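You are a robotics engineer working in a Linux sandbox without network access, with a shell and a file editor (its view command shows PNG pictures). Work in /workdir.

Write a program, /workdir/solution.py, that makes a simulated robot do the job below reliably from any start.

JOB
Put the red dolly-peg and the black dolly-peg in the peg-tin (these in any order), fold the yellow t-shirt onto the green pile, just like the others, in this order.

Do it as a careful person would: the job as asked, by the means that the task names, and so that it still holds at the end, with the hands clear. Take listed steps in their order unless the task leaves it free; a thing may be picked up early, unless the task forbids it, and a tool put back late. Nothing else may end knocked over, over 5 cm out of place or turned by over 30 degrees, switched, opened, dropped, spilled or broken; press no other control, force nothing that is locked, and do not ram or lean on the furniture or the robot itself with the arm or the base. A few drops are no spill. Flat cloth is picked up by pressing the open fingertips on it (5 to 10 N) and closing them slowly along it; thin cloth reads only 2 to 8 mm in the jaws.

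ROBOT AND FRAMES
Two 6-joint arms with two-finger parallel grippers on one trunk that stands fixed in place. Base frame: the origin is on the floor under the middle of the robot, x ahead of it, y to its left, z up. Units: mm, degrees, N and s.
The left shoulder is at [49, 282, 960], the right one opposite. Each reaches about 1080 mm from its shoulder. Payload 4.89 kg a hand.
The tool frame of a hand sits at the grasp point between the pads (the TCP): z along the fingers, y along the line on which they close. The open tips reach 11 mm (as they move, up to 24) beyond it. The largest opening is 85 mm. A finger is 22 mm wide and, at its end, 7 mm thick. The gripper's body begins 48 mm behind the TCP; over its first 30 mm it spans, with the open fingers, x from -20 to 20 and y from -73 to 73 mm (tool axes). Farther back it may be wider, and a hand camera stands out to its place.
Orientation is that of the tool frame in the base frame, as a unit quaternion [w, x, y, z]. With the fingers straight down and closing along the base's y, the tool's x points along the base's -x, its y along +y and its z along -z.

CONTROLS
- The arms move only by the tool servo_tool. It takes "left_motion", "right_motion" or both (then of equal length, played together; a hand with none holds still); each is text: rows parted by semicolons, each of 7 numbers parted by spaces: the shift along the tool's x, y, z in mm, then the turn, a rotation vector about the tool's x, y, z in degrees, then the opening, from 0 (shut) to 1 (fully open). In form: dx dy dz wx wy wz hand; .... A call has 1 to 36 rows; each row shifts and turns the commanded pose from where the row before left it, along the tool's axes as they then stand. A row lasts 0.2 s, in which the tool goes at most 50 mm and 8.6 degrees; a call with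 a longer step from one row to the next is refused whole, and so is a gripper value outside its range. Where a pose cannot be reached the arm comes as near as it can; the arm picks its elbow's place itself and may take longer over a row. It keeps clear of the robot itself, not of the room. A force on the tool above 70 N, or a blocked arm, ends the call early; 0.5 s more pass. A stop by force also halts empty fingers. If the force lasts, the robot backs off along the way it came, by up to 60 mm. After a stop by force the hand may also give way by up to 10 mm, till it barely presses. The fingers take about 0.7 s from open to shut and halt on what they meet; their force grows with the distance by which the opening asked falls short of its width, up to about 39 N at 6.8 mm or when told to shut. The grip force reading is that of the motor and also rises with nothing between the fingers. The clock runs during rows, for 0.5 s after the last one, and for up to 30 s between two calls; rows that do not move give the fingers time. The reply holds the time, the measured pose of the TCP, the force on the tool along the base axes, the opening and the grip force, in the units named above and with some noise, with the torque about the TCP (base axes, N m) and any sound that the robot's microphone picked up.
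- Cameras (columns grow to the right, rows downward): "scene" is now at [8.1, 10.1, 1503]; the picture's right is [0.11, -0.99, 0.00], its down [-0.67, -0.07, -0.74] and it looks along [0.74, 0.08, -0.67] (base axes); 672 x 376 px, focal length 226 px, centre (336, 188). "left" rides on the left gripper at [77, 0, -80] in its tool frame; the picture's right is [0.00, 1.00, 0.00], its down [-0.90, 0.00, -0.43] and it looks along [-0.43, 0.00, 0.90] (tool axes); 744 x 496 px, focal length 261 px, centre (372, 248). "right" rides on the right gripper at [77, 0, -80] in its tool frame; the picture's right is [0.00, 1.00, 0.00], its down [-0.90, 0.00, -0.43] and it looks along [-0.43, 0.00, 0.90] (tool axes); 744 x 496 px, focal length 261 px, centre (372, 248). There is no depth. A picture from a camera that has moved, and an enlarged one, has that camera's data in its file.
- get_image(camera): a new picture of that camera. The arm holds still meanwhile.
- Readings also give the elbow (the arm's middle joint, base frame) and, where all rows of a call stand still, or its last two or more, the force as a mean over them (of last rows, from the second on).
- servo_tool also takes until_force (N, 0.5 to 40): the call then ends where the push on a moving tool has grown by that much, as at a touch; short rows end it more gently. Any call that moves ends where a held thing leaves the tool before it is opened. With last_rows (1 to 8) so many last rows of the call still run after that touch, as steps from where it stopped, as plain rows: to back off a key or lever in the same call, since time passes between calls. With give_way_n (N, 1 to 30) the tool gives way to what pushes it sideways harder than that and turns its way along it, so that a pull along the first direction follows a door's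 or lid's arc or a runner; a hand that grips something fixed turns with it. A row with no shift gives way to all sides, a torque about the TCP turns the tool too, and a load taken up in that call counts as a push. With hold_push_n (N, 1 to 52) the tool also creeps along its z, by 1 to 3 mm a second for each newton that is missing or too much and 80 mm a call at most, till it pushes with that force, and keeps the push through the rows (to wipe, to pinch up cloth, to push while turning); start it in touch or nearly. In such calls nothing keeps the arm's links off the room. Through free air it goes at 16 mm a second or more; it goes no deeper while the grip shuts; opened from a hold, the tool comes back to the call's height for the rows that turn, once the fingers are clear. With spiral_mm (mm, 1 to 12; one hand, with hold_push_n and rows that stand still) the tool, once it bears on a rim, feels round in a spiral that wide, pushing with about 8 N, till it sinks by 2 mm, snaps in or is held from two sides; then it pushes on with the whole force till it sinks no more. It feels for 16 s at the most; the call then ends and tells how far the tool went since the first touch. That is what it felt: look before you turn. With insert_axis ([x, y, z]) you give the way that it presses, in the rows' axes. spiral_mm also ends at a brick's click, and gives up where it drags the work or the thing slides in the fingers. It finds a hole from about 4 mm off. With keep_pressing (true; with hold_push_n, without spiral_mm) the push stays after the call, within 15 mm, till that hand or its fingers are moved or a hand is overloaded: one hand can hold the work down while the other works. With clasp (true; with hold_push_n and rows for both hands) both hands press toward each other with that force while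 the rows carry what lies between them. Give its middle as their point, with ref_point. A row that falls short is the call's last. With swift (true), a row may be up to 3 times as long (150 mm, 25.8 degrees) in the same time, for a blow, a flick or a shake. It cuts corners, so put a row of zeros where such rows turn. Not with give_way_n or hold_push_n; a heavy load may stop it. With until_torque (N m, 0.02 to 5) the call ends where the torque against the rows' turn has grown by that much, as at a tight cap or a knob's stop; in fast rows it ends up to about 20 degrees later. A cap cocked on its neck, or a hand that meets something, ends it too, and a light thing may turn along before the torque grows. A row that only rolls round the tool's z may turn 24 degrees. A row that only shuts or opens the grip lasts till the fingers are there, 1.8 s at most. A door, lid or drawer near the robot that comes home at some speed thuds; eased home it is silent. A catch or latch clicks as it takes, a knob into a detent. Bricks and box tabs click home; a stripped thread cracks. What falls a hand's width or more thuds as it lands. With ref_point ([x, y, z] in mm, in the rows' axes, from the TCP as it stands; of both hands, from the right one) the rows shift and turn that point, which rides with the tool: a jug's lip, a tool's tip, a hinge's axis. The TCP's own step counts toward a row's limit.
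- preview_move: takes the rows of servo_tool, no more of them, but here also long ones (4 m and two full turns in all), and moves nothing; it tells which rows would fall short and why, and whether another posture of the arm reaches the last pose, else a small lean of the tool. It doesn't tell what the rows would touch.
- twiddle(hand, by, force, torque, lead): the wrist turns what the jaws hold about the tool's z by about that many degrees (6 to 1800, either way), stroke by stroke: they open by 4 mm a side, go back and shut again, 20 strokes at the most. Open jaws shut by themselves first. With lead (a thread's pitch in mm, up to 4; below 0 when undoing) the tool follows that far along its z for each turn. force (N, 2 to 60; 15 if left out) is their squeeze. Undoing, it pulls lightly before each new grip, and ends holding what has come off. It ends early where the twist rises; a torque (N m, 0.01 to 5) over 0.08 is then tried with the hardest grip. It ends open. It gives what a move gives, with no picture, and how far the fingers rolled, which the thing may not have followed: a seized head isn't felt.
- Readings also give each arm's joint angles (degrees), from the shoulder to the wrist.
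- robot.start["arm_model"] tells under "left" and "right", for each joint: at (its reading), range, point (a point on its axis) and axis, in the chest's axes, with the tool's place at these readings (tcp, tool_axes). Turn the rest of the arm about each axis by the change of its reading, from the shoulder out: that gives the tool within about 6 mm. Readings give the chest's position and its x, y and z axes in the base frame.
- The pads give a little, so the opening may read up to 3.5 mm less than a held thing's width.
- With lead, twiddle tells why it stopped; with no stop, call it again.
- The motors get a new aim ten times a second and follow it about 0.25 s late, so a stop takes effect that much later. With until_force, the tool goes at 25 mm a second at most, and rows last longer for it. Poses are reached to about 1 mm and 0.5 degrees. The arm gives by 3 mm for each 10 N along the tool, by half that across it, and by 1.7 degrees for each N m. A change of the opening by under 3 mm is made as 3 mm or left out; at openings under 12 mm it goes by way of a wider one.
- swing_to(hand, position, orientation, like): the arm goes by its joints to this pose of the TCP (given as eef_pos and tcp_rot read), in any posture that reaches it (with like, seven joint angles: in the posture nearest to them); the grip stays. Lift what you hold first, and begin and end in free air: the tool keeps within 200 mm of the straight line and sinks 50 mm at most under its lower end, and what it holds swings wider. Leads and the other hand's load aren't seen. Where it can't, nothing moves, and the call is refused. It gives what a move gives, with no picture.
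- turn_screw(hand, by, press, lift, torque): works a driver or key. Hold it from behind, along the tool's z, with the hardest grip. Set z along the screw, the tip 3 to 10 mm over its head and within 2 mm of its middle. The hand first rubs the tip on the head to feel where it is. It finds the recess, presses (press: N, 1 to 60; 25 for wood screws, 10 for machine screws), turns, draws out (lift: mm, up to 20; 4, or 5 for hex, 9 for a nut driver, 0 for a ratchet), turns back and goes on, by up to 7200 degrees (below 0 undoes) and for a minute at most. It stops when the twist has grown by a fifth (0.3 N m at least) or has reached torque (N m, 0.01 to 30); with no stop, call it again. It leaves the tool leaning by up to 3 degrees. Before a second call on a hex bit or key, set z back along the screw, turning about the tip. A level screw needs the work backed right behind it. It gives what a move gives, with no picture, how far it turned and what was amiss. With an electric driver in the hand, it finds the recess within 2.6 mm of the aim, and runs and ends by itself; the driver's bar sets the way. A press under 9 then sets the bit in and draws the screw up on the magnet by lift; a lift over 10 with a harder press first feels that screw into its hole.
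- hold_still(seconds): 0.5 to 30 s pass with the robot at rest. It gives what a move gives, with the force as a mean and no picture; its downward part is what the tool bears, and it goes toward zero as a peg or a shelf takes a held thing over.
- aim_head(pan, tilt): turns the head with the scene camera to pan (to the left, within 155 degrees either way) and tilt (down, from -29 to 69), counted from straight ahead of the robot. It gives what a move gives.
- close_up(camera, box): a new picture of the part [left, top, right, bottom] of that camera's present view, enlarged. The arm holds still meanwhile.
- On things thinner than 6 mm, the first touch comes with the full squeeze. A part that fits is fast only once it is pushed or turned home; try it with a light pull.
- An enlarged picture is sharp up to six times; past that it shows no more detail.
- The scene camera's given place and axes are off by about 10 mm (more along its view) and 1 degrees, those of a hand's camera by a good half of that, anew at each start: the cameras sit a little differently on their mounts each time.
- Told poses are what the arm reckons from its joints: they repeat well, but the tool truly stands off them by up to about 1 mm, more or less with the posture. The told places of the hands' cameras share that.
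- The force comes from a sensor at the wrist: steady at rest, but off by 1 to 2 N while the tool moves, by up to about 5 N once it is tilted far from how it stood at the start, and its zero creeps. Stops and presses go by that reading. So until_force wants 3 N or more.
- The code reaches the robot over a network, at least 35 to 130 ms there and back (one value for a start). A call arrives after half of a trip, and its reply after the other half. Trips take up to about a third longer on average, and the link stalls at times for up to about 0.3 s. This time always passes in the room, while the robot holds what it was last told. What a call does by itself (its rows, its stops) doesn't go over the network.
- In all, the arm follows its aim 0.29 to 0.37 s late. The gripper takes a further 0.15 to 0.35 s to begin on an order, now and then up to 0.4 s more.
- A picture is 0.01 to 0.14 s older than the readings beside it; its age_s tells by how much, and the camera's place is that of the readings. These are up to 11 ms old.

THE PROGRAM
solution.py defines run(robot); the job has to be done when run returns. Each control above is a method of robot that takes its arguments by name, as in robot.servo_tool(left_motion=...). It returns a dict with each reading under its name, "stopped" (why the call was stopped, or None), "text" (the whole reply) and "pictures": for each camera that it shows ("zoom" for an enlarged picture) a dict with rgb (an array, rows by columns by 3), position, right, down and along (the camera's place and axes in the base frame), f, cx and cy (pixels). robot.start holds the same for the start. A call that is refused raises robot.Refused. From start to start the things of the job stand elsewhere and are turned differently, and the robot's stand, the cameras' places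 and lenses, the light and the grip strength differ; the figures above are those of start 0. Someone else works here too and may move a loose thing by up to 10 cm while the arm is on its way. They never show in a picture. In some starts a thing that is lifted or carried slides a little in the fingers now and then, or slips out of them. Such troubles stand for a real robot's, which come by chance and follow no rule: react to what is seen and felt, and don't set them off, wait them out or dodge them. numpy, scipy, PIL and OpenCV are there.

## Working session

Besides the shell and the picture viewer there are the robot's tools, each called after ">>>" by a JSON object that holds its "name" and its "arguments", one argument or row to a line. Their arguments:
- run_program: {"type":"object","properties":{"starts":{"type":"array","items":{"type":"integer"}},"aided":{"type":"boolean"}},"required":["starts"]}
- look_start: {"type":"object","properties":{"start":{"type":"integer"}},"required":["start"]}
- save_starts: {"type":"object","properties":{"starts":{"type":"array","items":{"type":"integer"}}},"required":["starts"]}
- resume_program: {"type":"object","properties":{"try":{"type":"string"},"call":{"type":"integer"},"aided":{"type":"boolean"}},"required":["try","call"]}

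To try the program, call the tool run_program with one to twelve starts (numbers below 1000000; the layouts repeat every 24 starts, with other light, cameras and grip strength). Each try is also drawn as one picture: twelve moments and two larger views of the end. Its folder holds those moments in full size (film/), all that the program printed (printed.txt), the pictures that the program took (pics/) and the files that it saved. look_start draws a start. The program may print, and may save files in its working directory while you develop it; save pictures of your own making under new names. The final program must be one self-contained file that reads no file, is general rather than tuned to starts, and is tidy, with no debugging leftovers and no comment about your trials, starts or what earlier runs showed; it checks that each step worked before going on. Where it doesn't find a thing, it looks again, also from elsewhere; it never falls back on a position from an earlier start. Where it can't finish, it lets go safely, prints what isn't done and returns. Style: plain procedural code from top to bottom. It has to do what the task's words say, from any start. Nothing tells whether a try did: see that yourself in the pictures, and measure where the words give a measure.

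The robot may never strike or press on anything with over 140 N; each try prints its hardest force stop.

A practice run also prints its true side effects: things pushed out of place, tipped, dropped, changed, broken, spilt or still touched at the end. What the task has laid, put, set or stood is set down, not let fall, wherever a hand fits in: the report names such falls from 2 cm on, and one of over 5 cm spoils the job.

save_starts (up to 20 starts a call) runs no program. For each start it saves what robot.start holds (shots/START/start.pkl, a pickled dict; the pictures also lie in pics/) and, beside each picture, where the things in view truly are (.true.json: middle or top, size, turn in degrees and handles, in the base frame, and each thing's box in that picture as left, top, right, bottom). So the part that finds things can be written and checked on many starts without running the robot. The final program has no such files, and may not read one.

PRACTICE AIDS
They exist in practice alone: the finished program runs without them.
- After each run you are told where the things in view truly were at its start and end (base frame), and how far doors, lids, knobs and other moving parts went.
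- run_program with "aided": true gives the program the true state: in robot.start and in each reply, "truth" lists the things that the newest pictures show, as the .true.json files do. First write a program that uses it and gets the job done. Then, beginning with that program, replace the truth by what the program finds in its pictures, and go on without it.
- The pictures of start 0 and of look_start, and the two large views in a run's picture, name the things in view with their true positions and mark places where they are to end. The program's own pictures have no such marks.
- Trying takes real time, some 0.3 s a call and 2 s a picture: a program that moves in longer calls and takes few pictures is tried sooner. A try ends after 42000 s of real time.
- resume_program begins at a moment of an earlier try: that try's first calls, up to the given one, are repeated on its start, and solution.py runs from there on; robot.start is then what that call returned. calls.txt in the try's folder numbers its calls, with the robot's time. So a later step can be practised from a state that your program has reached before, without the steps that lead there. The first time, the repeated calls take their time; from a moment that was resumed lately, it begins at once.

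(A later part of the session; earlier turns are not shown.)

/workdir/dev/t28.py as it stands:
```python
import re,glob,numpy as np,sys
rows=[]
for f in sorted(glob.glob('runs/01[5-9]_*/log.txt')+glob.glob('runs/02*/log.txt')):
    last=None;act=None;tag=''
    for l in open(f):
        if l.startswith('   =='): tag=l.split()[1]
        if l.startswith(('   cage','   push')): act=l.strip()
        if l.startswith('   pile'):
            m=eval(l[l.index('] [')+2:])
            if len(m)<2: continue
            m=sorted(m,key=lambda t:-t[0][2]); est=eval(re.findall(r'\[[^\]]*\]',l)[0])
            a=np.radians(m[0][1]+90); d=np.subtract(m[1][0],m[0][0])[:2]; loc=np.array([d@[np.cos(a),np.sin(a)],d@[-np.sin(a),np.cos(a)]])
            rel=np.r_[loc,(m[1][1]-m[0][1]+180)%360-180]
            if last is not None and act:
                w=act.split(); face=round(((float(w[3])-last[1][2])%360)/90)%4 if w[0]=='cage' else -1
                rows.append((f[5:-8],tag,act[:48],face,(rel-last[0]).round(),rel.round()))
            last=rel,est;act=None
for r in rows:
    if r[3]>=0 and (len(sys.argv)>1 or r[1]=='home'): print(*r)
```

View /workdir/v/a.png

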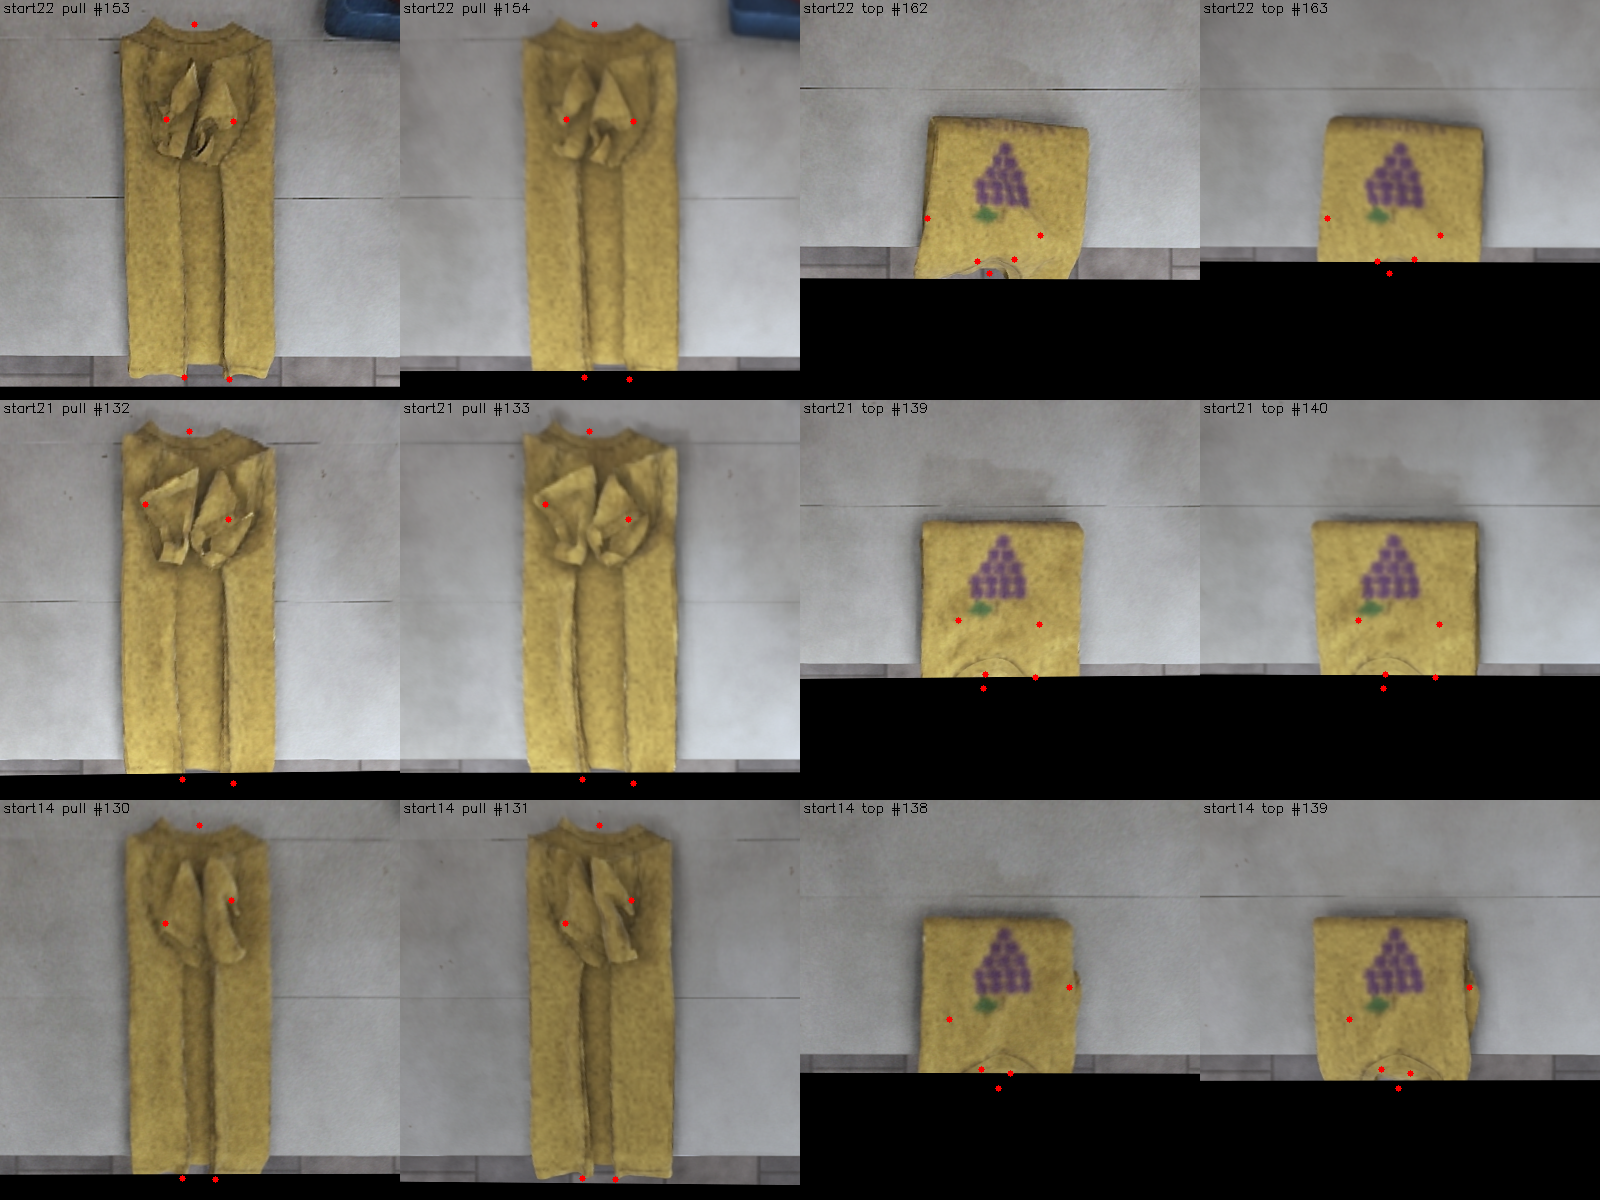

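```bash
cd /workdir && ls dev/*.py | tr '\n' ' '; cat dev/e13.py | cut -c1-260; grep -n "def fold_top" -A22 dev/bak016/g_fold.py; for d in runs/016_start* runs/017_start*; do echo == $d $(grep variant $d/log.txt); awk '/== top/{f=1} f&&/^#/&&!/get_image/{print} /packet/{exit}' $d/log.txt | tail -n +2 | head -n -1 | cut -c1-170; done
```

```text
dev/cloth.py dev/col.py dev/col2.py dev/dbg.py dev/e1.py dev/e10.py dev/e11.py dev/e12.py dev/e13.py dev/e14.py dev/e2.py dev/e3.py dev/e4.py dev/e5.py dev/e6.py dev/e7.py dev/e8.py dev/e9.py dev/fake.py dev/jit.py dev/joints.py dev/l1.py dev/l10.py dev/l11.py dev/l12.py dev/l2.py dev/l3.py dev/l4.py dev/l5.py dev/l6.py dev/l7.py dev/l8.py dev/l9.py dev/lay24.py dev/lib0.py dev/mkstates.py dev/old2_d_cloth.py dev/old3_e_cloth.py dev/old3_f_fold.py dev/old4_e_cloth.py dev/old4_f_fold.py dev/old5_e_cloth.py dev/old5_f_fold.py dev/old_d_cloth.py dev/pinches.py dev/t10.py dev/t11.py dev/t12.py dev/t13.py dev/t14.py dev/t15.py dev/t16.py dev/t17.py dev/t18.py dev/t19.py dev/t20.py dev/t21.py dev/t22.py dev/t23.py dev/t24.py dev/t25.py dev/t26.py dev/t27.py dev/t28.py dev/t29.py dev/t30.py dev/t7.py dev/t7b.py dev/t7c.py dev/t7d.py dev/t7e.py dev/t8.py dev/t8b.py dev/t8c.py dev/t9.py dev/t9b.py dev/t9c.py dev/t_cal.py dev/t_cloth.py dev/t_e5.py dev/t_lay.py dev/t_peg.py dev/t_peg2.py dev/t_peg3.py dev/t_pile.py dev/times.py dev/tools.py dev/world.py def main(robot):
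    k = layout(robot); LOG['limit'] = 2500
    begin(robot); survey()
    left = put_pegs_in_tin()
    say('edges', np.array(S['edges']), 'tin', S['tin'], 'pile', S['pile'], 'left over', left)
    if left: print('left over', left)
    chain(k)
def chain(k=0):
    y = {0: 0.0, 9: -20.0, 19: 50.0, 22: 0.0, 23: 70.0, 10: 20.0}.get(k, 0.0)
    P['cage_gap'] = {0: 2.0, 9: 6.0, 19: -2.0}.get(k, 2.0)
    tag('room'); make_room()
    tag('fetch'); fetch_pile(y - 275.0)
    tag('transfer')
    packet = np.array([S['edges'][0] + 171, y, 180.0, 0, 200, 184])
    g0 = grip_packet
    def fake(packet):
        g0(packet); x = S['edges'][0] - 9.0
        say('joints', S['reply'].get('left_joint angles'), S['reply'].get('right_joint angles'))
        return np.array([x, packet[1]])
    h0 = holds_cloth
    globals().update(grip_packet=fake, holds_cloth=lambda hand: True)
    print(lay_on_pile(packet))
    globals().update(grip_packet=g0, holds_cloth=h0)
    say('joints', S['reply'].get('left_joint angles'), S['reply'].get('right_joint angles'))
    tag('home'); print(return_pile(False), (S['pile'] - S['home'])[:3].round())
    travel({hand: parked(hand) for hand in HANDS}); dev_look('end')
78:def fold_top(seen, strip):
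79-    """Turn the strip's upper half over by its shoulders, till they too stand out over the edge; tell whether the hands did that."""
80-    ahead = direction(strip[2])
81-    end = strip[:2] - (strip[0] - S["edges"][0] + P["top_end"]) / ahead[0] * ahead
82-    jobs = []
83-    for side in (-1, 1):
84-        spot = end_spot(seen, strip, side * P["top_across"], 1, P["top_in"])
85-        target = end + to_shirt(strip, spot)[0] * leftward(ahead)
86-        jobs.append(fold_job(spot, target, strip[2] + 22.0 * side, P["top_tilt"], P["top_back"] * ahead if P["top_back"] else None))
87-    cost, plan = plan_jobs(*jobs)
88-    say('top', strip, end, cost, plan and {h: (r['spot'].round().tolist(), round(r['yaw']), round(np.degrees(np.arccos(-r['rotation'][2, 2]))), round(r['lean'])) for h, r in plan.items()})
89-    return carry(plan, P["top_open"])
90-
91-
92-def fold_on_table():
93-    """Spread the shirt face down, fold its sides in and its upper half down; return the lie of the packet, or None."""
94-    tag('heap')
95-    seen, lie = spread_shirt()
96-    LOG['data']['lie'] = lie
97-    for side in (1, -1):
98-        tag('side%d' % side)
99-        done = fold_side(seen, lie, side)
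100-        seen = look_at_shirt(seen["middle"][1], 8.0)
== runs/016_start10
#133 t=275.3 real 361 rows 14  l [970.2, 99.4, 769.0] F[-1.7, -1.9, 6.0] w4.3 g5 r [969.9, -53.1, 769.5] F[-1.1, -0.3, 2.7] w2.0 g25 
#134 t=277.2 real 79 rows 2  l [970.2, 99.4, 769.5] F[-0.5, -1.3, 1.6] w3.2 g25 
#135 t=282.6 real 186 rows 21  l [512.0, 114.8, 828.6] F[0.2, -0.8, -1.2] w28.0 g0 r [510.7, -78.9, 835.7] F[-4.6, -3.6, 3.8] w28.0 g0 
== runs/016_start11
#134 t=280.9 real 310 rows 14  l [960.1, 79.0, 769.7] F[-1.4, -1.0, 0.9] w4.0 g9 r [963.8, -70.3, 769.3] F[-2.0, 0.4, 3.9] w1.6 g36 
#135 t=282.5 real 64 rows 2  l [960.7, 78.9, 769.8] F[-1.8, -1.2, 0.6] w2.8 g36 
#136 t=288.0 real 204 rows 21  l [501.7, 92.5, 830.0] F[-2.1, 2.4, -0.6] w27.9 g0 r [501.1, -94.6, 830.4] F[-0.4, -1.7, -4.4] w28.5 g0 
== runs/016_start12
#136 t=255.4 real 314 rows 14  l [973.0, 96.8, 769.5] F[-0.2, -0.1, 3.8] w2.9 g8 r [962.3, -51.2, 770.2] F[-1.6, 1.0, 2.3] w2.0 g34 
#137 t=257.3 real 67 rows 2  l [972.6, 96.8, 769.7] F[-0.1, -0.5, 2.0] w2.0 g34 
#138 t=262.9 real 206 rows 22  l [520.3, 110.5, 836.7] F[1.7, -1.3, 1.4] w28.1 g0 r [520.9, -72.9, 836.9] F[1.1, 2.3, -1.3] w28.1 g0 
== runs/016_start14
#133 t=270.1 real 320 rows 14  l [1011.3, 91.3, 769.8] F[0.3, 0.5, 2.0] w4.0 g5 r [1007.3, -70.6, 769.0] F[1.7, 0.7, 4.9] w3.5 g5 
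#134 t=272.6 real 100 rows 2  l [1011.6, 91.3, 769.7] F[0.1, 1.1, 1.3] w2.8 g34 r [1006.9, -70.6, 769.6] F[2.6, -0.9, 0.3] w1.5 g34 
#135 t=278.5 real 197 rows 21  l [559.9, 102.3, 840.9] F[3.4, 0.0, 0.3] w28.0 g0 r [569.6, -92.9, 836.3] F[3.5, -1.4, -1.5] w27.5 g0  | left hand out of reach, approached
#136 t=280.6 real 43 rows 1  l [559.8, 102.2, 842.0] F[2.8, 0.1, 0.1] w34.0 g0 r [570.4, -92.8, 835.4] F[3.3, -1.7, -1.2] w33.5 g0 
== runs/016_start15
#117 t=221.8 real 245 rows 14  l [978.4, 68.6, 769.1] F[-0.9, 0.8, 3.9] w3.2 g10 r [973.0, -90.8, 770.0] F[-2.3, -0.9, 4.2] w0.6 g0 
#118 t=223.1 real 40 rows 3  r [973.1, -90.6, 774.3] F[-1.5, -0.6, -1.3] w40.0 g0 
#119 t=227.4 real 151 rows 11  r [973.3, -90.9, 769.3] F[-2.0, -0.4, 2.4] w3.2 g34 
#120 t=229.3 real 78 rows 2  l [978.9, 68.7, 769.2] F[0.2, 0.3, 3.5] w2.6 g33 
#121 t=235.3 real 243 rows 22  l [506.4, 96.1, 834.3] F[1.3, 2.9, 0.8] w28.5 g0 r [506.1, -107.7, 831.1] F[-1.2, 1.4, -0.9] w28.2 g0 
== runs/016_start17
#133 t=258.8 real 313 rows 14  l [965.2, 98.9, 770.2] F[-1.4, -0.5, 10.6] w4.0 g6 r [966.9, -59.3, 770.0] F[-1.6, -0.1, 6.9] w2.5 g3 
#134 t=261.6 real 118 rows 2  l [965.2, 98.8, 771.0] F[0.8, -0.4, 3.2] w2.8 g21 r [967.0, -59.5, 770.5] F[0.3, 0.4, 2.6] w1.2 g21 
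#135 t=267.4 real 205 rows 22  l [503.1, 107.5, 829.9] F[-0.1, -2.3, 2.7] w28.5 g0 r [508.3, -93.6, 830.5] F[-0.2, 0.2, 0.3] w27.6 g0 
== runs/016_start18
#146 t=305.7 real 216 rows 14  l [966.1, 83.4, 769.5] F[-0.1, -0.5, 3.1] w3.6 g34 r [959.5, -70.3, 770.4] F[1.2, -0.7, 3.4] w2.8 g4 
#147 t=307.4 real 49 rows 2  r [959.6, -70.4, 770.4] F[1.1, -0.5, 4.0] w2.0 g33 
#148 t=312.8 real 137 rows 21  l [503.0, 90.4, 832.2] F[1.5, 1.9, -2.1] w27.6 g0 r [509.7, -99.2, 829.6] F[1.2, 1.3, 0.0] w28.1 g0 
== runs/016_start20
#131 t=275.7 real 342 rows 14  l [960.9, 96.5, 769.4] F[-0.1, 0.6, 7.5] w3.2 g4 r [966.6, -62.6, 769.5] F[-1.3, -1.0, 3.8] w1.6 g30 
#132 t=277.9 real 83 rows 2  l [960.4, 96.6, 770.7] F[0.5, 0.7, 1.7] w1.9 g30 
#133 t=283.4 real 193 rows 21  l [503.5, 102.1, 830.7] F[3.9, 1.2, 0.4] w28.1 g0 r [507.8, -89.9, 835.7] F[-4.5, -0.9, 2.1] w27.5 g0 
== runs/016_start22
#154 t=337.2 real 310 rows 14  l [974.1, 99.9, 769.4] F[-0.2, -0.5, 4.6] w4.0 g8 r [977.2, -56.7, 768.9] F[-1.8, -0.9, 5.2] w2.0 g41 
#155 t=338.8 real 62 rows 2  l [973.8, 100.3, 769.3] F[-0.6, -0.4, 4.6] w2.9 g41 
#156 t=344.9 real 219 rows 23  l [547.9, 99.5, 831.3] F[2.7, 1.7, 1.0] w28.1 g0 r [555.7, -94.8, 840.7] F[-2.0, -0.1, 1.3] w28.1 g0 
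== runs/016_start3
#154 t=299.9 real 297 rows 14  l [967.0, 106.0, 770.0] F[-1.5, 0.6, 5.8] w4.3 g6 r [969.4, -48.7, 771.0] F[-2.3, 0.1, 6.4] w4.3 g4 
#155 t=302.5 real 115 rows 2  l [966.6, 106.0, 770.5] F[-0.8, 0.8, 1.2] w3.1 g21 r [969.1, -48.8, 771.7] F[-1.4, 0.9, 2.0] w1.7 g21 
#156 t=308.2 real 191 rows 22  l [501.8, 104.3, 828.1] F[-2.6, 3.1, 0.2] w28.3 g0 r [510.7, -91.4, 834.8] F[-1.9, 1.6, 0.6] w28.3 g0 
== runs/016_start4
#133 t=267.4 real 181 rows 14  l [968.9, 86.4, 770.0] F[-1.1, 0.0, 6.9] w3.6 g21 r [970.6, -63.1, 769.6] F[-0.1, -1.1, 5.2] w0.0 g18 
#134 t=268.8 real 49 rows 3  r [970.0, -63.3, 774.4] F[0.6, -0.8, 0.9] w40.0 g0 
#135 t=273.7 real 193 rows 11  r [970.1, -63.1, 769.6] F[0.5, 0.2, 4.4] w4.0 g21 
#136 t=279.4 real 223 rows 22  l [503.9, 95.5, 830.7] F[-1.0, -1.7, 0.6] w28.4 g0 r [510.5, -95.2, 829.9] F[-0.6, -1.4, -1.2] w27.6 g0 
== runs/016_start8
#125 t=252.5 real 431 rows 14  l [968.4, 85.7, 770.5] F[-1.7, -3.0, 4.0] w3.6 g6 r [967.2, -67.9, 769.6] F[-0.4, 2.4, 3.6] w1.5 g37 
#126 t=254.4 real 66 rows 2  l [967.9, 85.7, 770.9] F[-1.1, -3.6, 2.3] w2.4 g36 
#127 t=259.9 real 188 rows 22  l [502.2, 93.3, 831.4] F[-0.4, -6.9, -0.2] w28.5 g0 r [507.1, -95.7, 836.3] F[-2.4, 0.9, -0.5] w27.6 g0 
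== runs/017_start0 variant {'fail': ('good_packet', 1), 'top': (70.0, 12.0, 42.0)}
== runs/017_start12 variant {}
#138 t=255.4 real 363 rows 14  l [969.7, 86.4, 770.0] F[-0.4, -0.6, 4.5] w4.0 g9 r [962.5, -70.4, 769.3] F[-0.5, 0.7, 2.7] w3.6 g10 
#139 t=257.3 real 93 rows 2  l [969.5, 86.4, 770.4] F[0.6, -0.6, 2.1] w3.2 g34 r [962.7, -70.3, 769.2] F[-0.3, 1.2, 2.7] w2.9 g33 
#140 t=263.0 real 235 rows 22  l [510.3, 105.4, 829.7] F[1.7, -1.3, 1.8] w28.1 g0 r [511.6, -88.9, 831.0] F[0.9, 2.4, -1.4] w27.5 g0 
== runs/017_start13 variant {'fail': ('fold_side', 2)}
#167 close_up scene {'centre': [814, 1, 747], 'top_z': 777, 'own_corners': [[591, -37, 756], [597, 3, 756], [928, 66, 767], [905, -11, 752]], 'lies_open': 0.5, 'neck': [1
#168 t=268.2 real 13 rows 8 {'swift': True} l [730.0, 150.6, 1130.4] F[-1.0, -0.9, 0.3] w85.1 g0 r [729.6, -151.9, 1130.5] F[-0.9, 0.3, 0.6] w84.7 g0 
#171 t=271.2 real 10 rows 8 {'swift': True} l [615.4, 0.5, 835.7] F[-0.3, -0.3, -0.1] w28.1 g0 r [541.5, -612.7, 1131.3] F[-0.6, 0.2, 0.7] w84.7 g0 
#172 t=275.1 real 115 rows 14  l [616.5, 0.5, 768.4] F[-0.9, 0.2, 4.5] w3.3 g5 
#173 t=277.0 real 101 rows 2  l [616.6, 0.7, 768.7] F[-0.1, -0.3, 2.9] w2.2 g35 
#174 t=280.7 real 153 rows 11  l [753.8, 3.7, 1239.1] F[-0.6, -0.6, -0.2] w2.2 g35 
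#175 t=282.2 real 58 rows 1  r [541.6, -612.4, 1131.6] F[0.1, -0.2, 0.2] w40.3 g0 
#176 t=283.5 real 37 rows 2 {'swift': True} r [541.7, -612.6, 1131.4] F[0.5, 0.1, 0.6] w40.3 g0 
#177 t=288.0 real 137 rows 19  l [761.7, 290.3, 783.7] F[-0.2, -1.2, -0.9] w2.2 g34 
#178 t=289.2 real 29 rows 1  l [761.7, 290.2, 783.6] F[-0.4, -1.1, -0.8] w34.4 g0 r [541.9, -612.6, 1131.2] F[-0.2, 0.5, 0.0] w40.3 g0 
#179 t=291.7 real 7 rows 8 {'swift': True} l [540.7, 610.8, 1128.9] F[-0.8, -0.9, -0.2] w34.4 g0 r [542.0, -612.5, 1131.2] F[0.0, 0.7, 0.2] w40.3 g0 
#180 close_up scene {'centre': [774, 41, 754], 'top_z': 786, 'own_corners': [[737, 108, 742], [759, 313, 748], [788, 53, 741], [750, -115, 741]], 'lies_open': 0.44, 'neck
#181 t=294.5 real 8 rows 9 {'swift': True} l [730.6, 221.2, 1129.5] F[0.2, 0.0, 0.4] w84.7 g0 r [728.8, -80.5, 1129.9] F[-0.1, -0.1, 0.2] w82.9 g0 
#184 t=298.0 real 10 rows 7 {'swift': True} l [541.8, 610.2, 1129.2] F[-1.0, -0.9, 0.2] w85.1 g0 r [767.5, -136.8, 835.7] F[-0.3, 0.2, 0.4] w28.5 g0 
#185 t=302.4 real 197 rows 14  r [768.5, -136.6, 768.7] F[-0.9, -0.4, 5.6] w4.8 g10 
#186 t=305.0 real 117 rows 2  r [768.4, -136.8, 769.6] F[-0.7, -0.2, 2.1] w3.7 g35 
#187 t=308.7 real 154 rows 11  r [757.0, -135.8, 1236.4] F[-0.3, -0.3, -0.4] w3.7 g35 
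#188 t=311.0 real 77 rows 1  l [540.7, 610.0, 1129.1] F[-0.7, -0.6, -0.7] w40.3 g0 
#189 t=312.2 real 41 rows 2 {'swift': True} l [540.5, 610.2, 1128.4] F[0.3, -0.6, -0.2] w40.3 g0 
#190 t=317.6 real 206 rows 24  r [760.5, -192.6, 783.2] F[-0.1, 0.2, 0.3] w3.7 g35 
#191 t=319.1 real 46 rows 1  l [540.7, 610.5, 1128.9] F[-0.5, -0.8, -0.2] w40.3 g0 r [760.5, -192.3, 783.4] F[-0.1, 0.1, 0.3] w34.4 g0 
#192 t=321.6 real 39 rows 9 {'swift': True} l [541.2, 610.3, 1128.8] F[-0.9, -0.8, 0.0] w40.3 g0 r [542.2, -612.2, 1131.3] F[-0.1, 0.0, 0.1] w34.4 g0 
#193 close_up scene {'centre': [787, 17, 756], 'top_z': 784, 'own_corners': [[789, 66, 771], [808, 249, 746], [823, 148, 741], [743, -160, 763]], 'lies_open': 0.37, 'neck
#194 t=324.1 real 6 rows 8 {'swift': True} l [730.3, 183.5, 1129.5] F[-0.8, -0.6, -0.2] w84.7 g0 r [729.1, -117.1, 1129.7] F[-0.8, -0.1, 0.0] w85.1 g0 
#197 t=327.1 real 8 rows 8 {'swift': True} l [808.2, 225.1, 833.1] F[-0.5, -1.1, 0.0] w31.4 g0 r [754.6, -189.2, 833.3] F[0.1, 0.1, 0.8] w31.4 g0 
#198 t=331.0 real 129 rows 14  l [808.5, 224.5, 766.7] F[-1.0, -0.6, 5.2] w2.2 g6 r [756.3, -189.0, 767.9] F[0.0, -0.2, 7.8] w6.3 g15 
#199 t=333.4 real 101 rows 2  r [756.3, -189.2, 768.7] F[0.0, 0.3, 1.7] w5.2 g35 
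#200 t=334.6 real 53 rows 3  l [808.3, 224.6, 770.7] F[-0.6, -0.3, -0.7] w42.5 g0 
#201 t=337.9 real 151 rows 11  l [808.9, 224.4, 766.1] F[-1.2, -0.6, 4.1] w4.1 g4 
#202 t=340.0 real 91 rows 2  l [808.9, 224.3, 766.3] F[-0.3, -1.1, 1.5] w3.3 g35 
#203 t=342.5 real 96 rows 9 {'swift': True} l [720.1, 205.8, 1233.0] F[-0.1, -0.8, -0.6] w3.3 g35 r [719.7, -205.9, 1233.7] F[-0.2, 0.4, -0.4] w5.2 g35 
#204 t=344.8 real 73 rows 12 {'until_force': 3.2} l [719.9, 237.7, 1233.4] F[-0.1, -3.0, -0.4] w3.3 g35 r [720.6, -238.0, 1233.2] F[0.2, 1.7, 0.2] w5.2 g35 stopped in row
#205 close_up scene {'centre': [720, -22, 1124], 'top_z': 1231, 'own_corners': [[713, 1, 1045], [719, 247, 1215], [738, 99, 928], [708, -223, 1228]], 'lies_open': 0.13, '
#206 t=350.1 real 161 rows 19  l [889.4, 234.2, 838.9] F[-0.7, -0.8, -0.8] w28.5 g0 r [890.7, -235.8, 839.1] F[-0.1, 0.0, -0.3] w28.5 g0 
#207 t=352.3 real 16 rows 8 {'swift': True} l [730.1, 150.6, 1130.0] F[-0.1, -0.6, 0.2] w85.1 g0 r [729.7, -150.2, 1130.2] F[-0.3, -0.3, 0.4] w85.1 g0 
#210 t=355.0 real 6 rows 6 {'swift': True} l [627.0, 90.3, 833.5] F[0.2, -0.9, 0.9] w31.4 g0 r [902.6, -212.1, 834.0] F[-0.1, 0.5, 1.1] w32.6 g0 
#211 t=359.6 real 142 rows 14  l [627.9, 90.7, 766.3] F[1.1, -0.8, 4.7] w3.7 g35 r [903.7, -212.9, 767.6] F[-0.4, 0.0, 6.1] w4.4 g35 
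#212 t=362.3 real 141 rows 10 {'swift': True} l [720.2, 202.5, 1233.4] F[-0.3, -1.1, -1.4] w3.3 g35 r [719.0, -202.1, 1233.8] F[-0.3, 0.6, -0.5] w4.1 g35 
#213 t=364.8 real 114 rows 13 {'until_force': 3.2} l [720.0, 237.0, 1232.8] F[-0.3, -4.1, -0.2] w3.3 g35 r [719.6, -237.3, 1233.4] F[-0.1, 2.6, -0.1] w4.1 g34 stopped in 
#214 close_up scene {'centre': [721, -13, 1122], 'top_z': 1232, 'own_corners': [[728, -165, 928], [729, 133, 910], [720, 257, 1212], [709, -219, 1206]], 'lies_open': 0.15
#215 t=370.3 real 236 rows 19  l [909.2, 233.3, 839.6] F[-0.6, -1.0, -0.2] w28.5 g0 r [909.8, -237.2, 840.1] F[-0.3, 0.3, 0.7] w28.1 g0 
#216 t=372.6 real 7 rows 8 {'swift': True} l [730.6, 151.5, 1129.9] F[0.5, -0.5, -0.6] w85.1 g0 r [729.8, -151.8, 1130.4] F[-0.2, -0.1, 0.0] w85.1 g0 
#219 t=374.9 real 5 rows 5 {'swift': True} l [630.7, 119.1, 833.7] F[-0.3, -1.0, 0.6] w32.9 g0 r [671.5, -157.2, 833.6] F[-0.4, -0.2, 0.6] w32.9 g0 
#220 t=380.1 real 122 rows 14  l [631.5, 118.8, 766.4] F[-1.0, -0.7, 5.0] w3.3 g34 r [672.3, -156.9, 766.6] F[-1.2, 1.1, 4.8] w3.0 g4 
#221 t=382.1 real 64 rows 2  r [672.2, -156.5, 766.8] F[0.1, 0.5, 2.5] w1.9 g35 
#222 t=383.3 real 33 rows 3  r [672.0, -157.6, 771.4] F[-0.2, -0.2, 0.1] w42.9 g0 
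#223 t=387.6 real 115 rows 11  r [671.9, -157.0, 766.2] F[-1.0, 0.4, 5.5] w3.7 g14 
#224 t=389.5 real 51 rows 2  r [671.7, -156.6, 766.4] F[0.0, 1.3, 2.8] w3.3 g35 
#225 t=392.1 real 61 rows 9 {'swift': True} l [720.6, 137.4, 1234.3] F[0.2, -1.1, -0.4] w3.3 g35 r [720.2, -137.5, 1233.3] F[0.2, 0.4, 0.1] w3.3 g35 
#226 t=393.6 real 31 rows 26 {'until_force': 3.2} l [720.7, 146.2, 1233.2] F[-0.2, -3.2, 0.1] w3.3 g34 r [720.4, -146.9, 1232.5] F[-0.8, 2.3, -0.2] w3.3 g35 stopped in ro
#227 close_up scene {'centre': [730, 2, 1022], 'top_z': 1224, 'own_corners': [[720, -148, 1207], [712, 155, 1197], [703, 163, 891], [707, -168, 885]], 'lies_open': 0.14, 
#228 t=400.9 real 164 rows 29  l [620.7, 146.7, 833.5] F[0.0, -0.5, -0.4] w34.4 g0 r [620.8, -144.1, 834.1] F[0.4, -0.1, -0.1] w34.0 g0 
#229 t=402.8 real 5 rows 6 {'swift': True} l [730.3, 152.0, 1131.6] F[-0.3, -0.5, 0.2] w85.1 g0 r [729.7, -151.7, 1132.3] F[-0.5, -0.5, 0.2] w85.1 g0 
#232 t=406.5 real 10 rows 7 {'swift': True} l [879.1, 184.9, 834.6] F[-0.1, -0.7, -0.3] w30.3 g0 r [612.1, 152.6, 833.3] F[0.1, 0.1, 0.4] w30.3 g0 
#233 t=410.6 real 84 rows 14  l [878.8, 185.0, 768.2] F[0.8, -1.4, 3.7] w4.4 g9 r [613.3, 152.4, 766.6] F[-0.7, -0.4, 4.0] w4.1 g10 
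#234 t=412.2 real 46 rows 2  l [878.9, 184.7, 768.2] F[-0.5, -1.7, 3.1] w3.7 g35 r [613.1, 152.1, 766.5] F[0.7, -0.5, 4.0] w3.3 g35 
#235 t=416.7 real 81 rows 13  l [864.0, -1.6, 849.1] F[0.0, -0.3, -0.8] w28.5 g0 r [613.3, -23.5, 837.6] F[-1.4, -0.3, 1.2] w28.1 g0 
#236 t=419.6 real 8 rows 6 {'swift': True} l [730.8, 152.6, 1130.5] F[-0.2, -0.6, 0.1] w84.7 g0 r [729.8, -149.8, 1131.7] F[-0.7, 0.1, 0.6] w85.1 g0 
#239 t=422.6 real 7 rows 7 {'swift': True} l [618.3, -127.9, 832.0] F[0.1, 0.5, 0.0] w29.6 g0 r [888.9, -189.7, 835.3] F[-0.2, 0.3, 0.0] w29.6 g0 
#240 t=426.9 real 77 rows 14  l [619.9, -127.7, 766.2] F[-0.8, 0.0, 7.2] w3.3 g11 r [889.0, -189.0, 768.6] F[-0.1, 0.1, 4.4] w3.7 g10 
#241 t=428.8 real 46 rows 2  l [620.0, -127.8, 766.6] F[-0.2, -0.7, 2.3] w2.2 g35 r [888.9, -188.9, 768.9] F[-0.6, -0.5, 1.8] w2.2 g34 
#242 t=433.5 real 94 rows 13  l [616.9, 8.4, 836.7] F[-1.6, -1.7, 0.0] w28.5 g0 r [866.3, 21.2, 849.8] F[-0.1, -0.4, -0.6] w27.8 g0 
#243 t=436.2 real 10 rows 6 {'swift': True} l [729.9, 120.1, 1131.6] F[-0.1, -0.2, -0.2] w85.1 g0 r [730.6, -182.1, 1132.1] F[-0.4, -0.3, 0.4] w85.1 g0 
#246 t=441.5 real 14 rows 7 {'swift': True} l [590.3, 68.0, 836.3] F[0.1, 0.0, 0.7] w34.4 g0 r [595.7, -77.9, 837.9] F[-0.1, -0.4, 0.1] w34.0 g0 
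#247 t=455.0 real 283 rows 14  l [590.9, 68.7, 768.7] F[0.3, -0.3, 3.4] w3.7 g7 r [595.3, -78.8, 769.1] F[-0.3, 0.1, 2.5] w3.7 g8 
#248 t=456.5 real 35 rows 2  l [591.1, 68.7, 768.5] F[0.0, -0.4, 2.9] w2.2 g35 r [595.4, -78.8, 769.5] F[-0.5, -0.3, 1.4] w3.0 g35 
#249 t=459.8 real 60 rows 10  l [532.5, 83.3, 841.5] F[-0.1, -0.8, 0.9] w27.8 g0 r [532.7, -78.1, 842.9] F[-2.0, -0.7, -0.4] w27.8 g0 
#250 t=462.4 real 14 rows 9 {'swift': True} l [730.0, 151.6, 1130.8] F[-0.1, -0.2, 0.2] w85.1 g0 r [729.5, -152.0, 1131.8] F[0.0, -0.3, 0.2] w85.1 g0 
#253 t=465.2 real 6 rows 6 {'swift': True} l [971.4, 86.5, 836.4] F[-0.5, -0.7, 0.8] w38.1 g0 r [965.7, -79.0, 836.2] F[-0.7, -0.7, 0.1] w38.5 g0 
#254 t=474.5 real 180 rows 14  l [971.1, 87.0, 770.1] F[-1.3, -0.5, 4.3] w5.2 g4 r [966.0, -79.4, 770.3] F[-1.1, -0.2, 3.0] w3.0 g9 
#255 t=476.7 real 52 rows 2  l [970.9, 87.0, 770.4] F[-0.7, -0.5, 3.5] w3.3 g35 r [965.9, -79.3, 770.1] F[-1.5, 0.0, 3.1] w2.2 g35 
#256 t=478.5 real 48 rows 3  r [966.6, -78.3, 775.5] F[-1.2, -0.4, 0.6] w47.7 g0 
#257 t=482.8 real 127 rows 11  r [965.5, -78.6, 770.1] F[-1.3, 0.8, 3.6] w4.1 g34 
#258 t=488.5 real 151 rows 22  l [508.3, 99.6, 829.6] F[-0.8, -1.4, 0.2] w28.5 g0 r [511.3, -101.6, 830.8] F[-2.4, -1.0, -0.3] w27.8 g0 
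== runs/017_start16 variant {'top': (73.0, 8.0, 42.0)}
#134 t=282.2 real 321 rows 14  l [959.9, 100.1, 769.2] F[-0.9, -1.5, 8.4] w6.4 g3 r [961.7, -57.4, 769.9] F[0.9, 0.4, 4.4] w3.6 g25 
#135 t=285.1 real 125 rows 2  l [960.0, 100.1, 770.1] F[0.1, -0.3, 1.9] w2.8 g20 
#136 t=290.7 real 202 rows 21  l [507.6, 101.9, 832.4] F[-0.3, 1.5, 0.5] w28.0 g0 r [512.1, -84.9, 828.6] F[4.3, 2.7, -2.6] w28.3 g0 
== runs/017_start19 variant {}
#147 t=293.1 real 310 rows 14  l [963.5, 208.7, 769.0] F[-0.6, -1.5, 4.8] w4.1 g11 r [960.3, 47.4, 769.0] F[0.1, 0.3, 4.4] w4.4 g10 
#148 t=295.4 real 94 rows 2  l [963.2, 208.3, 770.7] F[-0.5, -0.4, 0.7] w3.3 g32 r [960.0, 47.3, 770.2] F[0.4, -0.3, 0.7] w3.3 g32 
#149 t=300.7 real 188 rows 21  l [509.7, 207.3, 835.8] F[0.4, -1.4, 0.7] w28.5 g0 r [512.2, 4.2, 841.2] F[0.4, -1.0, -0.3] w27.8 g0 
== runs/017_start2 variant {'fail': ('lies_neatly', 1)}
#144 t=283.6 real 285 rows 14  l [966.3, 80.2, 770.1] F[-1.7, -2.5, 7.0] w4.4 g8 r [959.0, -82.4, 769.8] F[-1.4, 0.8, 6.2] w3.6 g8 
#145 t=285.9 real 83 rows 2  l [966.3, 80.2, 771.1] F[-1.0, -1.2, 0.8] w3.2 g39 r [958.9, -82.1, 770.8] F[-0.2, 0.8, 1.5] w2.8 g40 
#146 t=291.5 real 195 rows 21  l [507.7, 94.1, 829.3] F[-2.5, -1.4, -0.2] w28.0 g0 r [511.6, -106.9, 831.2] F[-3.2, 0.4, -3.5] w27.6 g0 
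== runs/017_start21 variant {}
#135 t=275.9 real 377 rows 14  l [966.0, 69.0, 769.7] F[-1.3, -2.4, 4.8] w4.5 g23 r [951.8, -94.6, 769.9] F[-1.1, 1.8, 8.0] w4.5 g8 
#136 t=279.2 real 151 rows 2  r [950.9, -94.7, 770.4] F[-0.1, 0.9, 3.0] w3.6 g22 
#137 t=285.1 real 225 rows 21  l [508.1, 88.8, 830.1] F[-0.7, -3.1, -1.0] w27.6 g0 r [510.9, -107.8, 832.5] F[-0.8, 0.3, 1.8] w28.5 g0 
== runs/017_start22 variant {'top': (76.0, 10.0, 36.0)}
#156 t=334.9 real 301 rows 14  l [1006.2, 138.9, 769.7] F[-0.6, -1.8, 6.8] w4.3 g5 r [999.4, -37.4, 769.2] F[-1.3, -0.4, 8.4] w3.6 g8 
#157 t=337.3 real 106 rows 2  l [1006.0, 138.5, 770.2] F[0.1, -0.1, 2.9] w3.2 g41 r [999.1, -37.4, 770.3] F[-0.7, 0.2, 2.3] w2.3 g41 
#158 t=338.6 real 63 rows 3  r [999.8, -36.6, 770.9] F[-0.5, -1.1, 1.6] w45.5 g0 
#159 t=343.4 real 183 rows 11  r [999.0, -36.8, 768.7] F[-1.9, 0.9, 8.6] w3.6 g41 
#160 t=349.0 real 180 rows 21  l [551.4, 151.9, 842.4] F[2.5, 1.1, 0.2] w28.1 g0 r [549.0, -70.6, 853.3] F[-1.4, -0.6, 1.8] w28.4 g0 
== runs/017_start23 variant {'top': (76.0, 10.0, 36.0)}
#154 t=310.5 real 283 rows 14  l [961.6, 109.9, 769.4] F[-0.1, -0.8, 2.5] w5.5 g5 r [955.3, -50.9, 769.2] F[-1.2, 0.0, 2.6] w4.3 g24 
#155 t=312.1 real 57 rows 2  l [961.6, 109.5, 769.1] F[-0.1, -0.8, 3.6] w3.9 g24 
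#156 t=318.4 real 206 rows 21  l [508.2, 118.3, 833.0] F[0.0, -0.6, 0.2] w27.7 g0 r [511.0, -71.9, 828.9] F[-1.7, -0.9, -1.9] w28.1 g0 
== runs/017_start6 variant {'fail': ('grip_packet', 1), 'top': (76.0, 10.0, 36.0)}
== runs/017_start7 variant {'fail': ('lies_neatly', 2), 'top': (73.0, 8.0, 42.0)}
#134 t=268.2 real 350 rows 14  l [965.5, 103.7, 770.0] F[1.7, 0.1, 5.8] w5.5 g5 r [952.7, -57.2, 770.2] F[0.5, 0.0, 5.7] w7.6 g8 
#135 t=271.3 real 131 rows 2  l [965.7, 103.7, 770.9] F[2.2, 0.2, 3.2] w3.7 g23 r [952.3, -57.5, 771.3] F[1.0, 0.1, 1.6] w4.4 g23 
#136 t=276.9 real 202 rows 21  l [509.5, 117.3, 830.9] F[3.8, 1.9, -1.8] w27.6 g0 r [511.8, -82.3, 832.1] F[2.8, 0.9, 0.7] w27.6 g0 
== runs/017_start9 variant {'top': (70.0, 12.0, 42.0)}
#125 t=231.8 real 446 rows 14  l [962.8, 85.5, 770.1] F[-2.3, -1.3, 3.9] w4.4 g7 r [960.4, -70.4, 769.6] F[-1.2, 1.0, 6.9] w6.9 g3 
#126 t=234.7 real 172 rows 2  l [963.1, 85.1, 770.1] F[-2.4, -0.4, 3.3] w3.2 g22 r [960.2, -70.4, 771.0] F[-0.2, 0.9, 1.6] w2.8 g22 
#127 t=240.2 real 235 rows 21  l [511.2, 99.8, 830.8] F[-0.8, -0.3, 0.6] w28.3 g0 r [507.4, -92.7, 830.7] F[1.5, -1.4, -0.4] w28.1 g0 
```

```bash
cd /workdir && python3 dev/t29.py 17 12 2>&1 | cut -c1-150; python3 dev/t28.py | grep -E "^01[67]" | cut -c1-120 | awk '{print}' | tail -60
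```

```text
017_start0 [189.0, 229.0, 21.0]
     [ -90. -102.] [ 93. 117.] fold -98 c [ 3. -1.] neck [  9. 107.]
     [ -90. -104.] [ 92. 106.] fold -100 c [ 3. -2.] neck [  8. 108.]
017_start7 [189.0, 229.0, 21.0]
     [ -94. -108.] [103. 119.] fold -103 c [ 2. -4.] neck [  7. 107.]
     [ -94. -108.] [101. 114.] fold -98 c [ 1. -3.] neck [  3. 109.]
017_start9 [189.0, 229.0, 21.0]
     [-104. -104.] [103. 117.] fold -102 c [-2. -0.] neck [  8. 108.]
     [-102. -102.] [103. 109.] fold -97 c [-2.  1.] neck [  6. 111.]
017_start12 [189.0, 229.0, 21.0]
     [-96. -97.] [ 93. 119.] fold -93 c [-3.  4.] neck [ -6. 107.]
     [-97. -99.] [ 93. 113.] fold -97 c [-2.  4.] neck [ -4. 108.]
017_start13 [189.0, 229.0, 21.0]
     [ -98. -108.] [ 98. 120.] fold -102 c [-0. -3.] neck [ -6. 117.]
     [ -96. -106.] [ 98. 108.] fold -105 c [-2. -2.] neck [ -4. 121.]
017_start16 [189.0, 229.0, 21.0]
     [-102. -104.] [106. 116.] fold -98 c [ 0. -2.] neck [ 14. 108.]
     [ -98. -105.] [106. 109.] fold -91 c [4. 1.] neck [ 24. 113.]
017_start19 [189.0, 229.0, 21.0]
     [ -96. -105.] [ 99. 120.] fold -102 c [ 2. -4.] neck [  9. 113.]
     [ -96. -108.] [100. 111.] fold -99 c [ 3. -3.] neck [ 11. 114.]
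017_start21 [189.0, 229.0, 21.0]
     [ -95. -103.] [101. 121.] fold -99 c [2. 2.] neck [-13. 115.]
     [ -96. -100.] [ 99. 110.] fold -92 c [2. 3.] neck [-10. 119.]
017_start23 [189.0, 229.0, 21.0]
     [-94. -98.] [ 98. 125.] fold -93 c [5. 5.] neck [-10. 120.]
     [-94. -99.] [ 97. 117.] fold -93 c [4. 5.] neck [ -8. 120.]
016_start10 home cage 149.3 40 -89.0 [20, 20, 20, 20] 1 [-4.  0.  1.] [-2. -1. -2.]
016_start10 home cage 105.1 90 -134.8 [20, 20, 20, 20] 0 [ 0. -3. -3.] [-2. -4. -5.]
016_start10 home cage 10.0 10.0 -129.8 [20, 20, 20, 20] 3 [0. 3. 0.] [-2. -1. -5.]
016_start11 home cage -179.4 40 -88.6 [20, 20, 20, 20] 1 [-4. -1.  0.] [-8.  0. -2.]
016_start11 home cage 139.9 90 -137.8 [22, 20, 20, 20] 0 [ 3.  4. -2.] [-4.  4. -4.]
016_start11 home cage 50.9 50.9 -138.9 [21, 20, 20, 20] 3 [6. 1. 0.] [ 1.  5. -4.]
016_start12 home cage -161.4 -120 -0.2 [10, 21, 10, 10] 2 [3. 1. 5.] [-3.  4.  5.]
016_start12 home cage -35.2 -35.2 -36.3 [20, 20, 20, 20] 3 [ 5.  1. -1.] [2. 5. 4.]
016_start14 home cage -174.2 40 -86.0 [20, 20, 20, 18] 1 [-6. -2.  1.] [-3.  1. -1.]
016_start14 home cage 143.7 90 -133.9 [24, 20, 20, 18] 0 [-8. -3. -5.] [-11.  -2.  -6.]
016_start14 home cage 52.9 52.9 -133.1 [21, 20, 20, 20] 3 [ 7.  7. -1.] [-4.  5. -7.]
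016_start15 home cage 158.0 40 -85.9 [20, 20, 10, 10] 1 [ -6. -10.  -3.] [-1.  4.  0.]
016_start15 home cage 117.2 90 -135.0 [23, 20, 20, 20] 0 [-2. -0. -1.] [-2.  3. -1.]
016_start15 home cage 31.7 31.7 -139.6 [22, 20, 20, 20] 3 [ 2. -0. -1.] [-0.  3. -2.]
016_start17 home cage 167.6 40 -88.8 [20, 20, 20, 20] 1 [-6. -2.  1.] [-2.  1.  0.]
016_start17 home cage 129.3 100 -140.5 [21, 20, 20, 20] 0 [-1.  0.  0.] [-3.  2.  0.]
016_start17 home cage 33.0 33.0 -134.2 [20, 20, 20, 20] 3 [ 4. -4.  0.] [ 2. -3.  0.]
016_start20 home cage 161.9 40 -87.9 [20, 20, 20, 20] 1 [-6. -1.  1.] [-3. -3. -3.]
016_start20 home cage 121.2 90 -137.3 [23, 20, 20, 20] 0 [ 4. -1.  0.] [ 1. -3. -3.]
016_start20 home cage 30.1 30.1 -136.2 [21, 20, 20, 20] 3 [ 3. -1.  0.] [ 4. -4. -3.]
016_start22 home cage 170.7 50 -88.6 [20, 20, 20, 16] 1 [-8. -2.  1.] [-11.   1.  -1.]
016_start22 home cage 120.0 90 -127.8 [23, 20, 20, 15] 0 [ 9.  3. -1.] [-2.  4. -2.]
016_start22 home cage 34.2 34.2 -132.0 [21, 20, 20, 20] 3 [ 5. -5.  0.] [ 3. -1. -2.]
016_start3 home cage 172.5 40 -87.5 [20, 20, 20, 20] 1 [-4. -1.  1.] [-10.   1.  -2.]
016_start3 home cage 131.2 90 -136.2 [20, 20, 20, 20] 0 [ 3.  2. -2.] [-7.  3. -4.]
016_start3 home cage 39.1 39.1 -134.1 [20, 20, 20, 20] 3 [ 5. -4.  0.] [-2. -1. -4.]
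016_start4 home cage 175.8 40 -86.9 [20, 20, 20, 20] 1 [-6.  0.  0.] [-6. -4. -4.]
016_start4 home cage 128.8 80 -129.9 [22, 20, 20, 20] 0 [5. 0. 0.] [-0. -4. -4.]
016_start4 home cage 45.2 45.2 -136.2 [22, 20, 20, 20] 3 [5. 1. 1.] [ 5. -2. -3.]
016_start8 home cage -176.9 40 -88.7 [20, 20, 20, 20] 1 [-4. -0.  0.] [-6. -2. -2.]
016_start8 home cage 142.3 90 -138.0 [22, 20, 20, 20] 0 [ 3.  0. -2.] [-4. -2. -4.]
016_start8 home cage 48.6 48.6 -134.3 [21, 20, 20, 20] 3 [7. 4. 1.] [ 3.  2. -3.]
017_start0 home cage 167.0 40 -88.6 [20, 20, 20, 20] 1 [ -5. -11.  -2.] [2. 1. 2.]
017_start0 home cage 127.4 90 -139.0 [21, 20, 20, 20] 0 [-5. -4. -3.] [-3. -3. -1.]
017_start0 home cage 37.4 37.4 -139.0 [20, 20, 20, 20] 3 [ 5. -3.  1.] [ 2. -6.  0.]
017_start12 home cage -162.8 -30 -88.6 [15, 33, 20, 20] 1 [-4.  3.  0.] [-3.  3. -1.]
017_start12 home cage -132.0 -100 -29.4 [10, 33, 20, 20] 2 [ 1. -2.  0.] [-2.  1. -1.]
017_start12 home cage -30.8 -30.8 -40.6 [20, 20, 20, 20] 3 [6. 0. 0.] [ 3.  1. -1.]
017_start13 home cage -154.0 -30 -92.3 [16, 32, 20, 20] 1 [-4.  9.  3.] [-4.  6.  2.]
017_start13 home cage -127.2 -100 -29.1 [10, 31, 20, 20] 2 [11.  6. 20.] [ 7. 11. 22.]
017_start13 home cage -32.1 -32.1 -34.2 [20, 20, 20, 20] 3 [ -8. -12.   7.] [-1. -1. 29.]
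017_start16 home cage -160.9 -30 -87.3 [20, 37, 20, 20] 1 [-5.  2.  0.] [-3.  1. -2.]
017_start16 home cage -133.5 -100 -24.6 [20, 34, 20, 20] 2 [ 0. -1.  0.] [-2. -0. -2.]
017_start16 home cage -35.4 -35.4 -32.7 [20, 20, 20, 20] 3 [ 4. -3.  1.] [ 2. -3. -1.]
017_start19 home cage -175.5 -40 -86.7 [20, 34, 20, 20] 1 [-7. -4.  2.] [-1.  3. -1.]
017_start19 home cage -135.5 -100 -36.6 [20, 32, 20, 20] 2 [ 2. -4. -1.] [ 1. -1. -2.]
017_start19 home cage -37.9 -37.9 -44.3 [20, 20, 20, 20] 3 [6. 7. 0.] [ 7.  6. -2.]
017_start21 home cage -158.1 -30 -86.8 [20, 36, 20, 20] 1 [-5. -1.  3.] [-6.  1. -3.]
017_start21 home cage -130.2 -100 -24.8 [20, 36, 20, 20] 2 [ 6. -4.  1.] [ 0. -4. -2.]
017_start21 home cage -30.8 -30.8 -34.1 [20, 20, 20, 20] 3 [ 2. -3.  0.] [ 2. -7. -2.]
017_start23 home cage -157.2 -40 -85.9 [10, 32, 20, 20] 1 [-7. -2.  1.] [-4. -0. -2.]
017_start23 home cage -117.7 -90 -35.4 [20, 32, 20, 20] 2 [ 3. -1.  1.] [-0. -1. -1.]
017_start23 home cage -25.6 -25.6 -37.5 [20, 20, 20, 20] 3 [ 3. -3.  0.] [ 3. -5. -1.]
017_start7 home cage 167.9 40 -90.0 [20, 20, 20, 20] 1 [ -5. -10.  -3.] [ 2. -0.  1.]
017_start7 home cage 133.4 100 -145.4 [21, 20, 20, 20] 0 [-1.  3.  0.] [1. 2. 1.]
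017_start7 home cage 36.3 36.3 -138.3 [20, 20, 20, 20] 3 [ 5. -6.  1.] [ 6. -4.  2.]
017_start9 home cage 164.6 40 -86.6 [20, 20, 10, 10] 1 [-4. -9. -2.] [2. 2. 1.]
017_start9 home cage 124.4 90 -136.4 [21, 20, 20, 20] 0 [-5. -2. -1.] [-3. -0.  0.]
017_start9 home cage 34.1 34.1 -136.0 [20, 20, 20, 20] 3 [ 5. -4.  0.] [ 2. -4.  0.]
```

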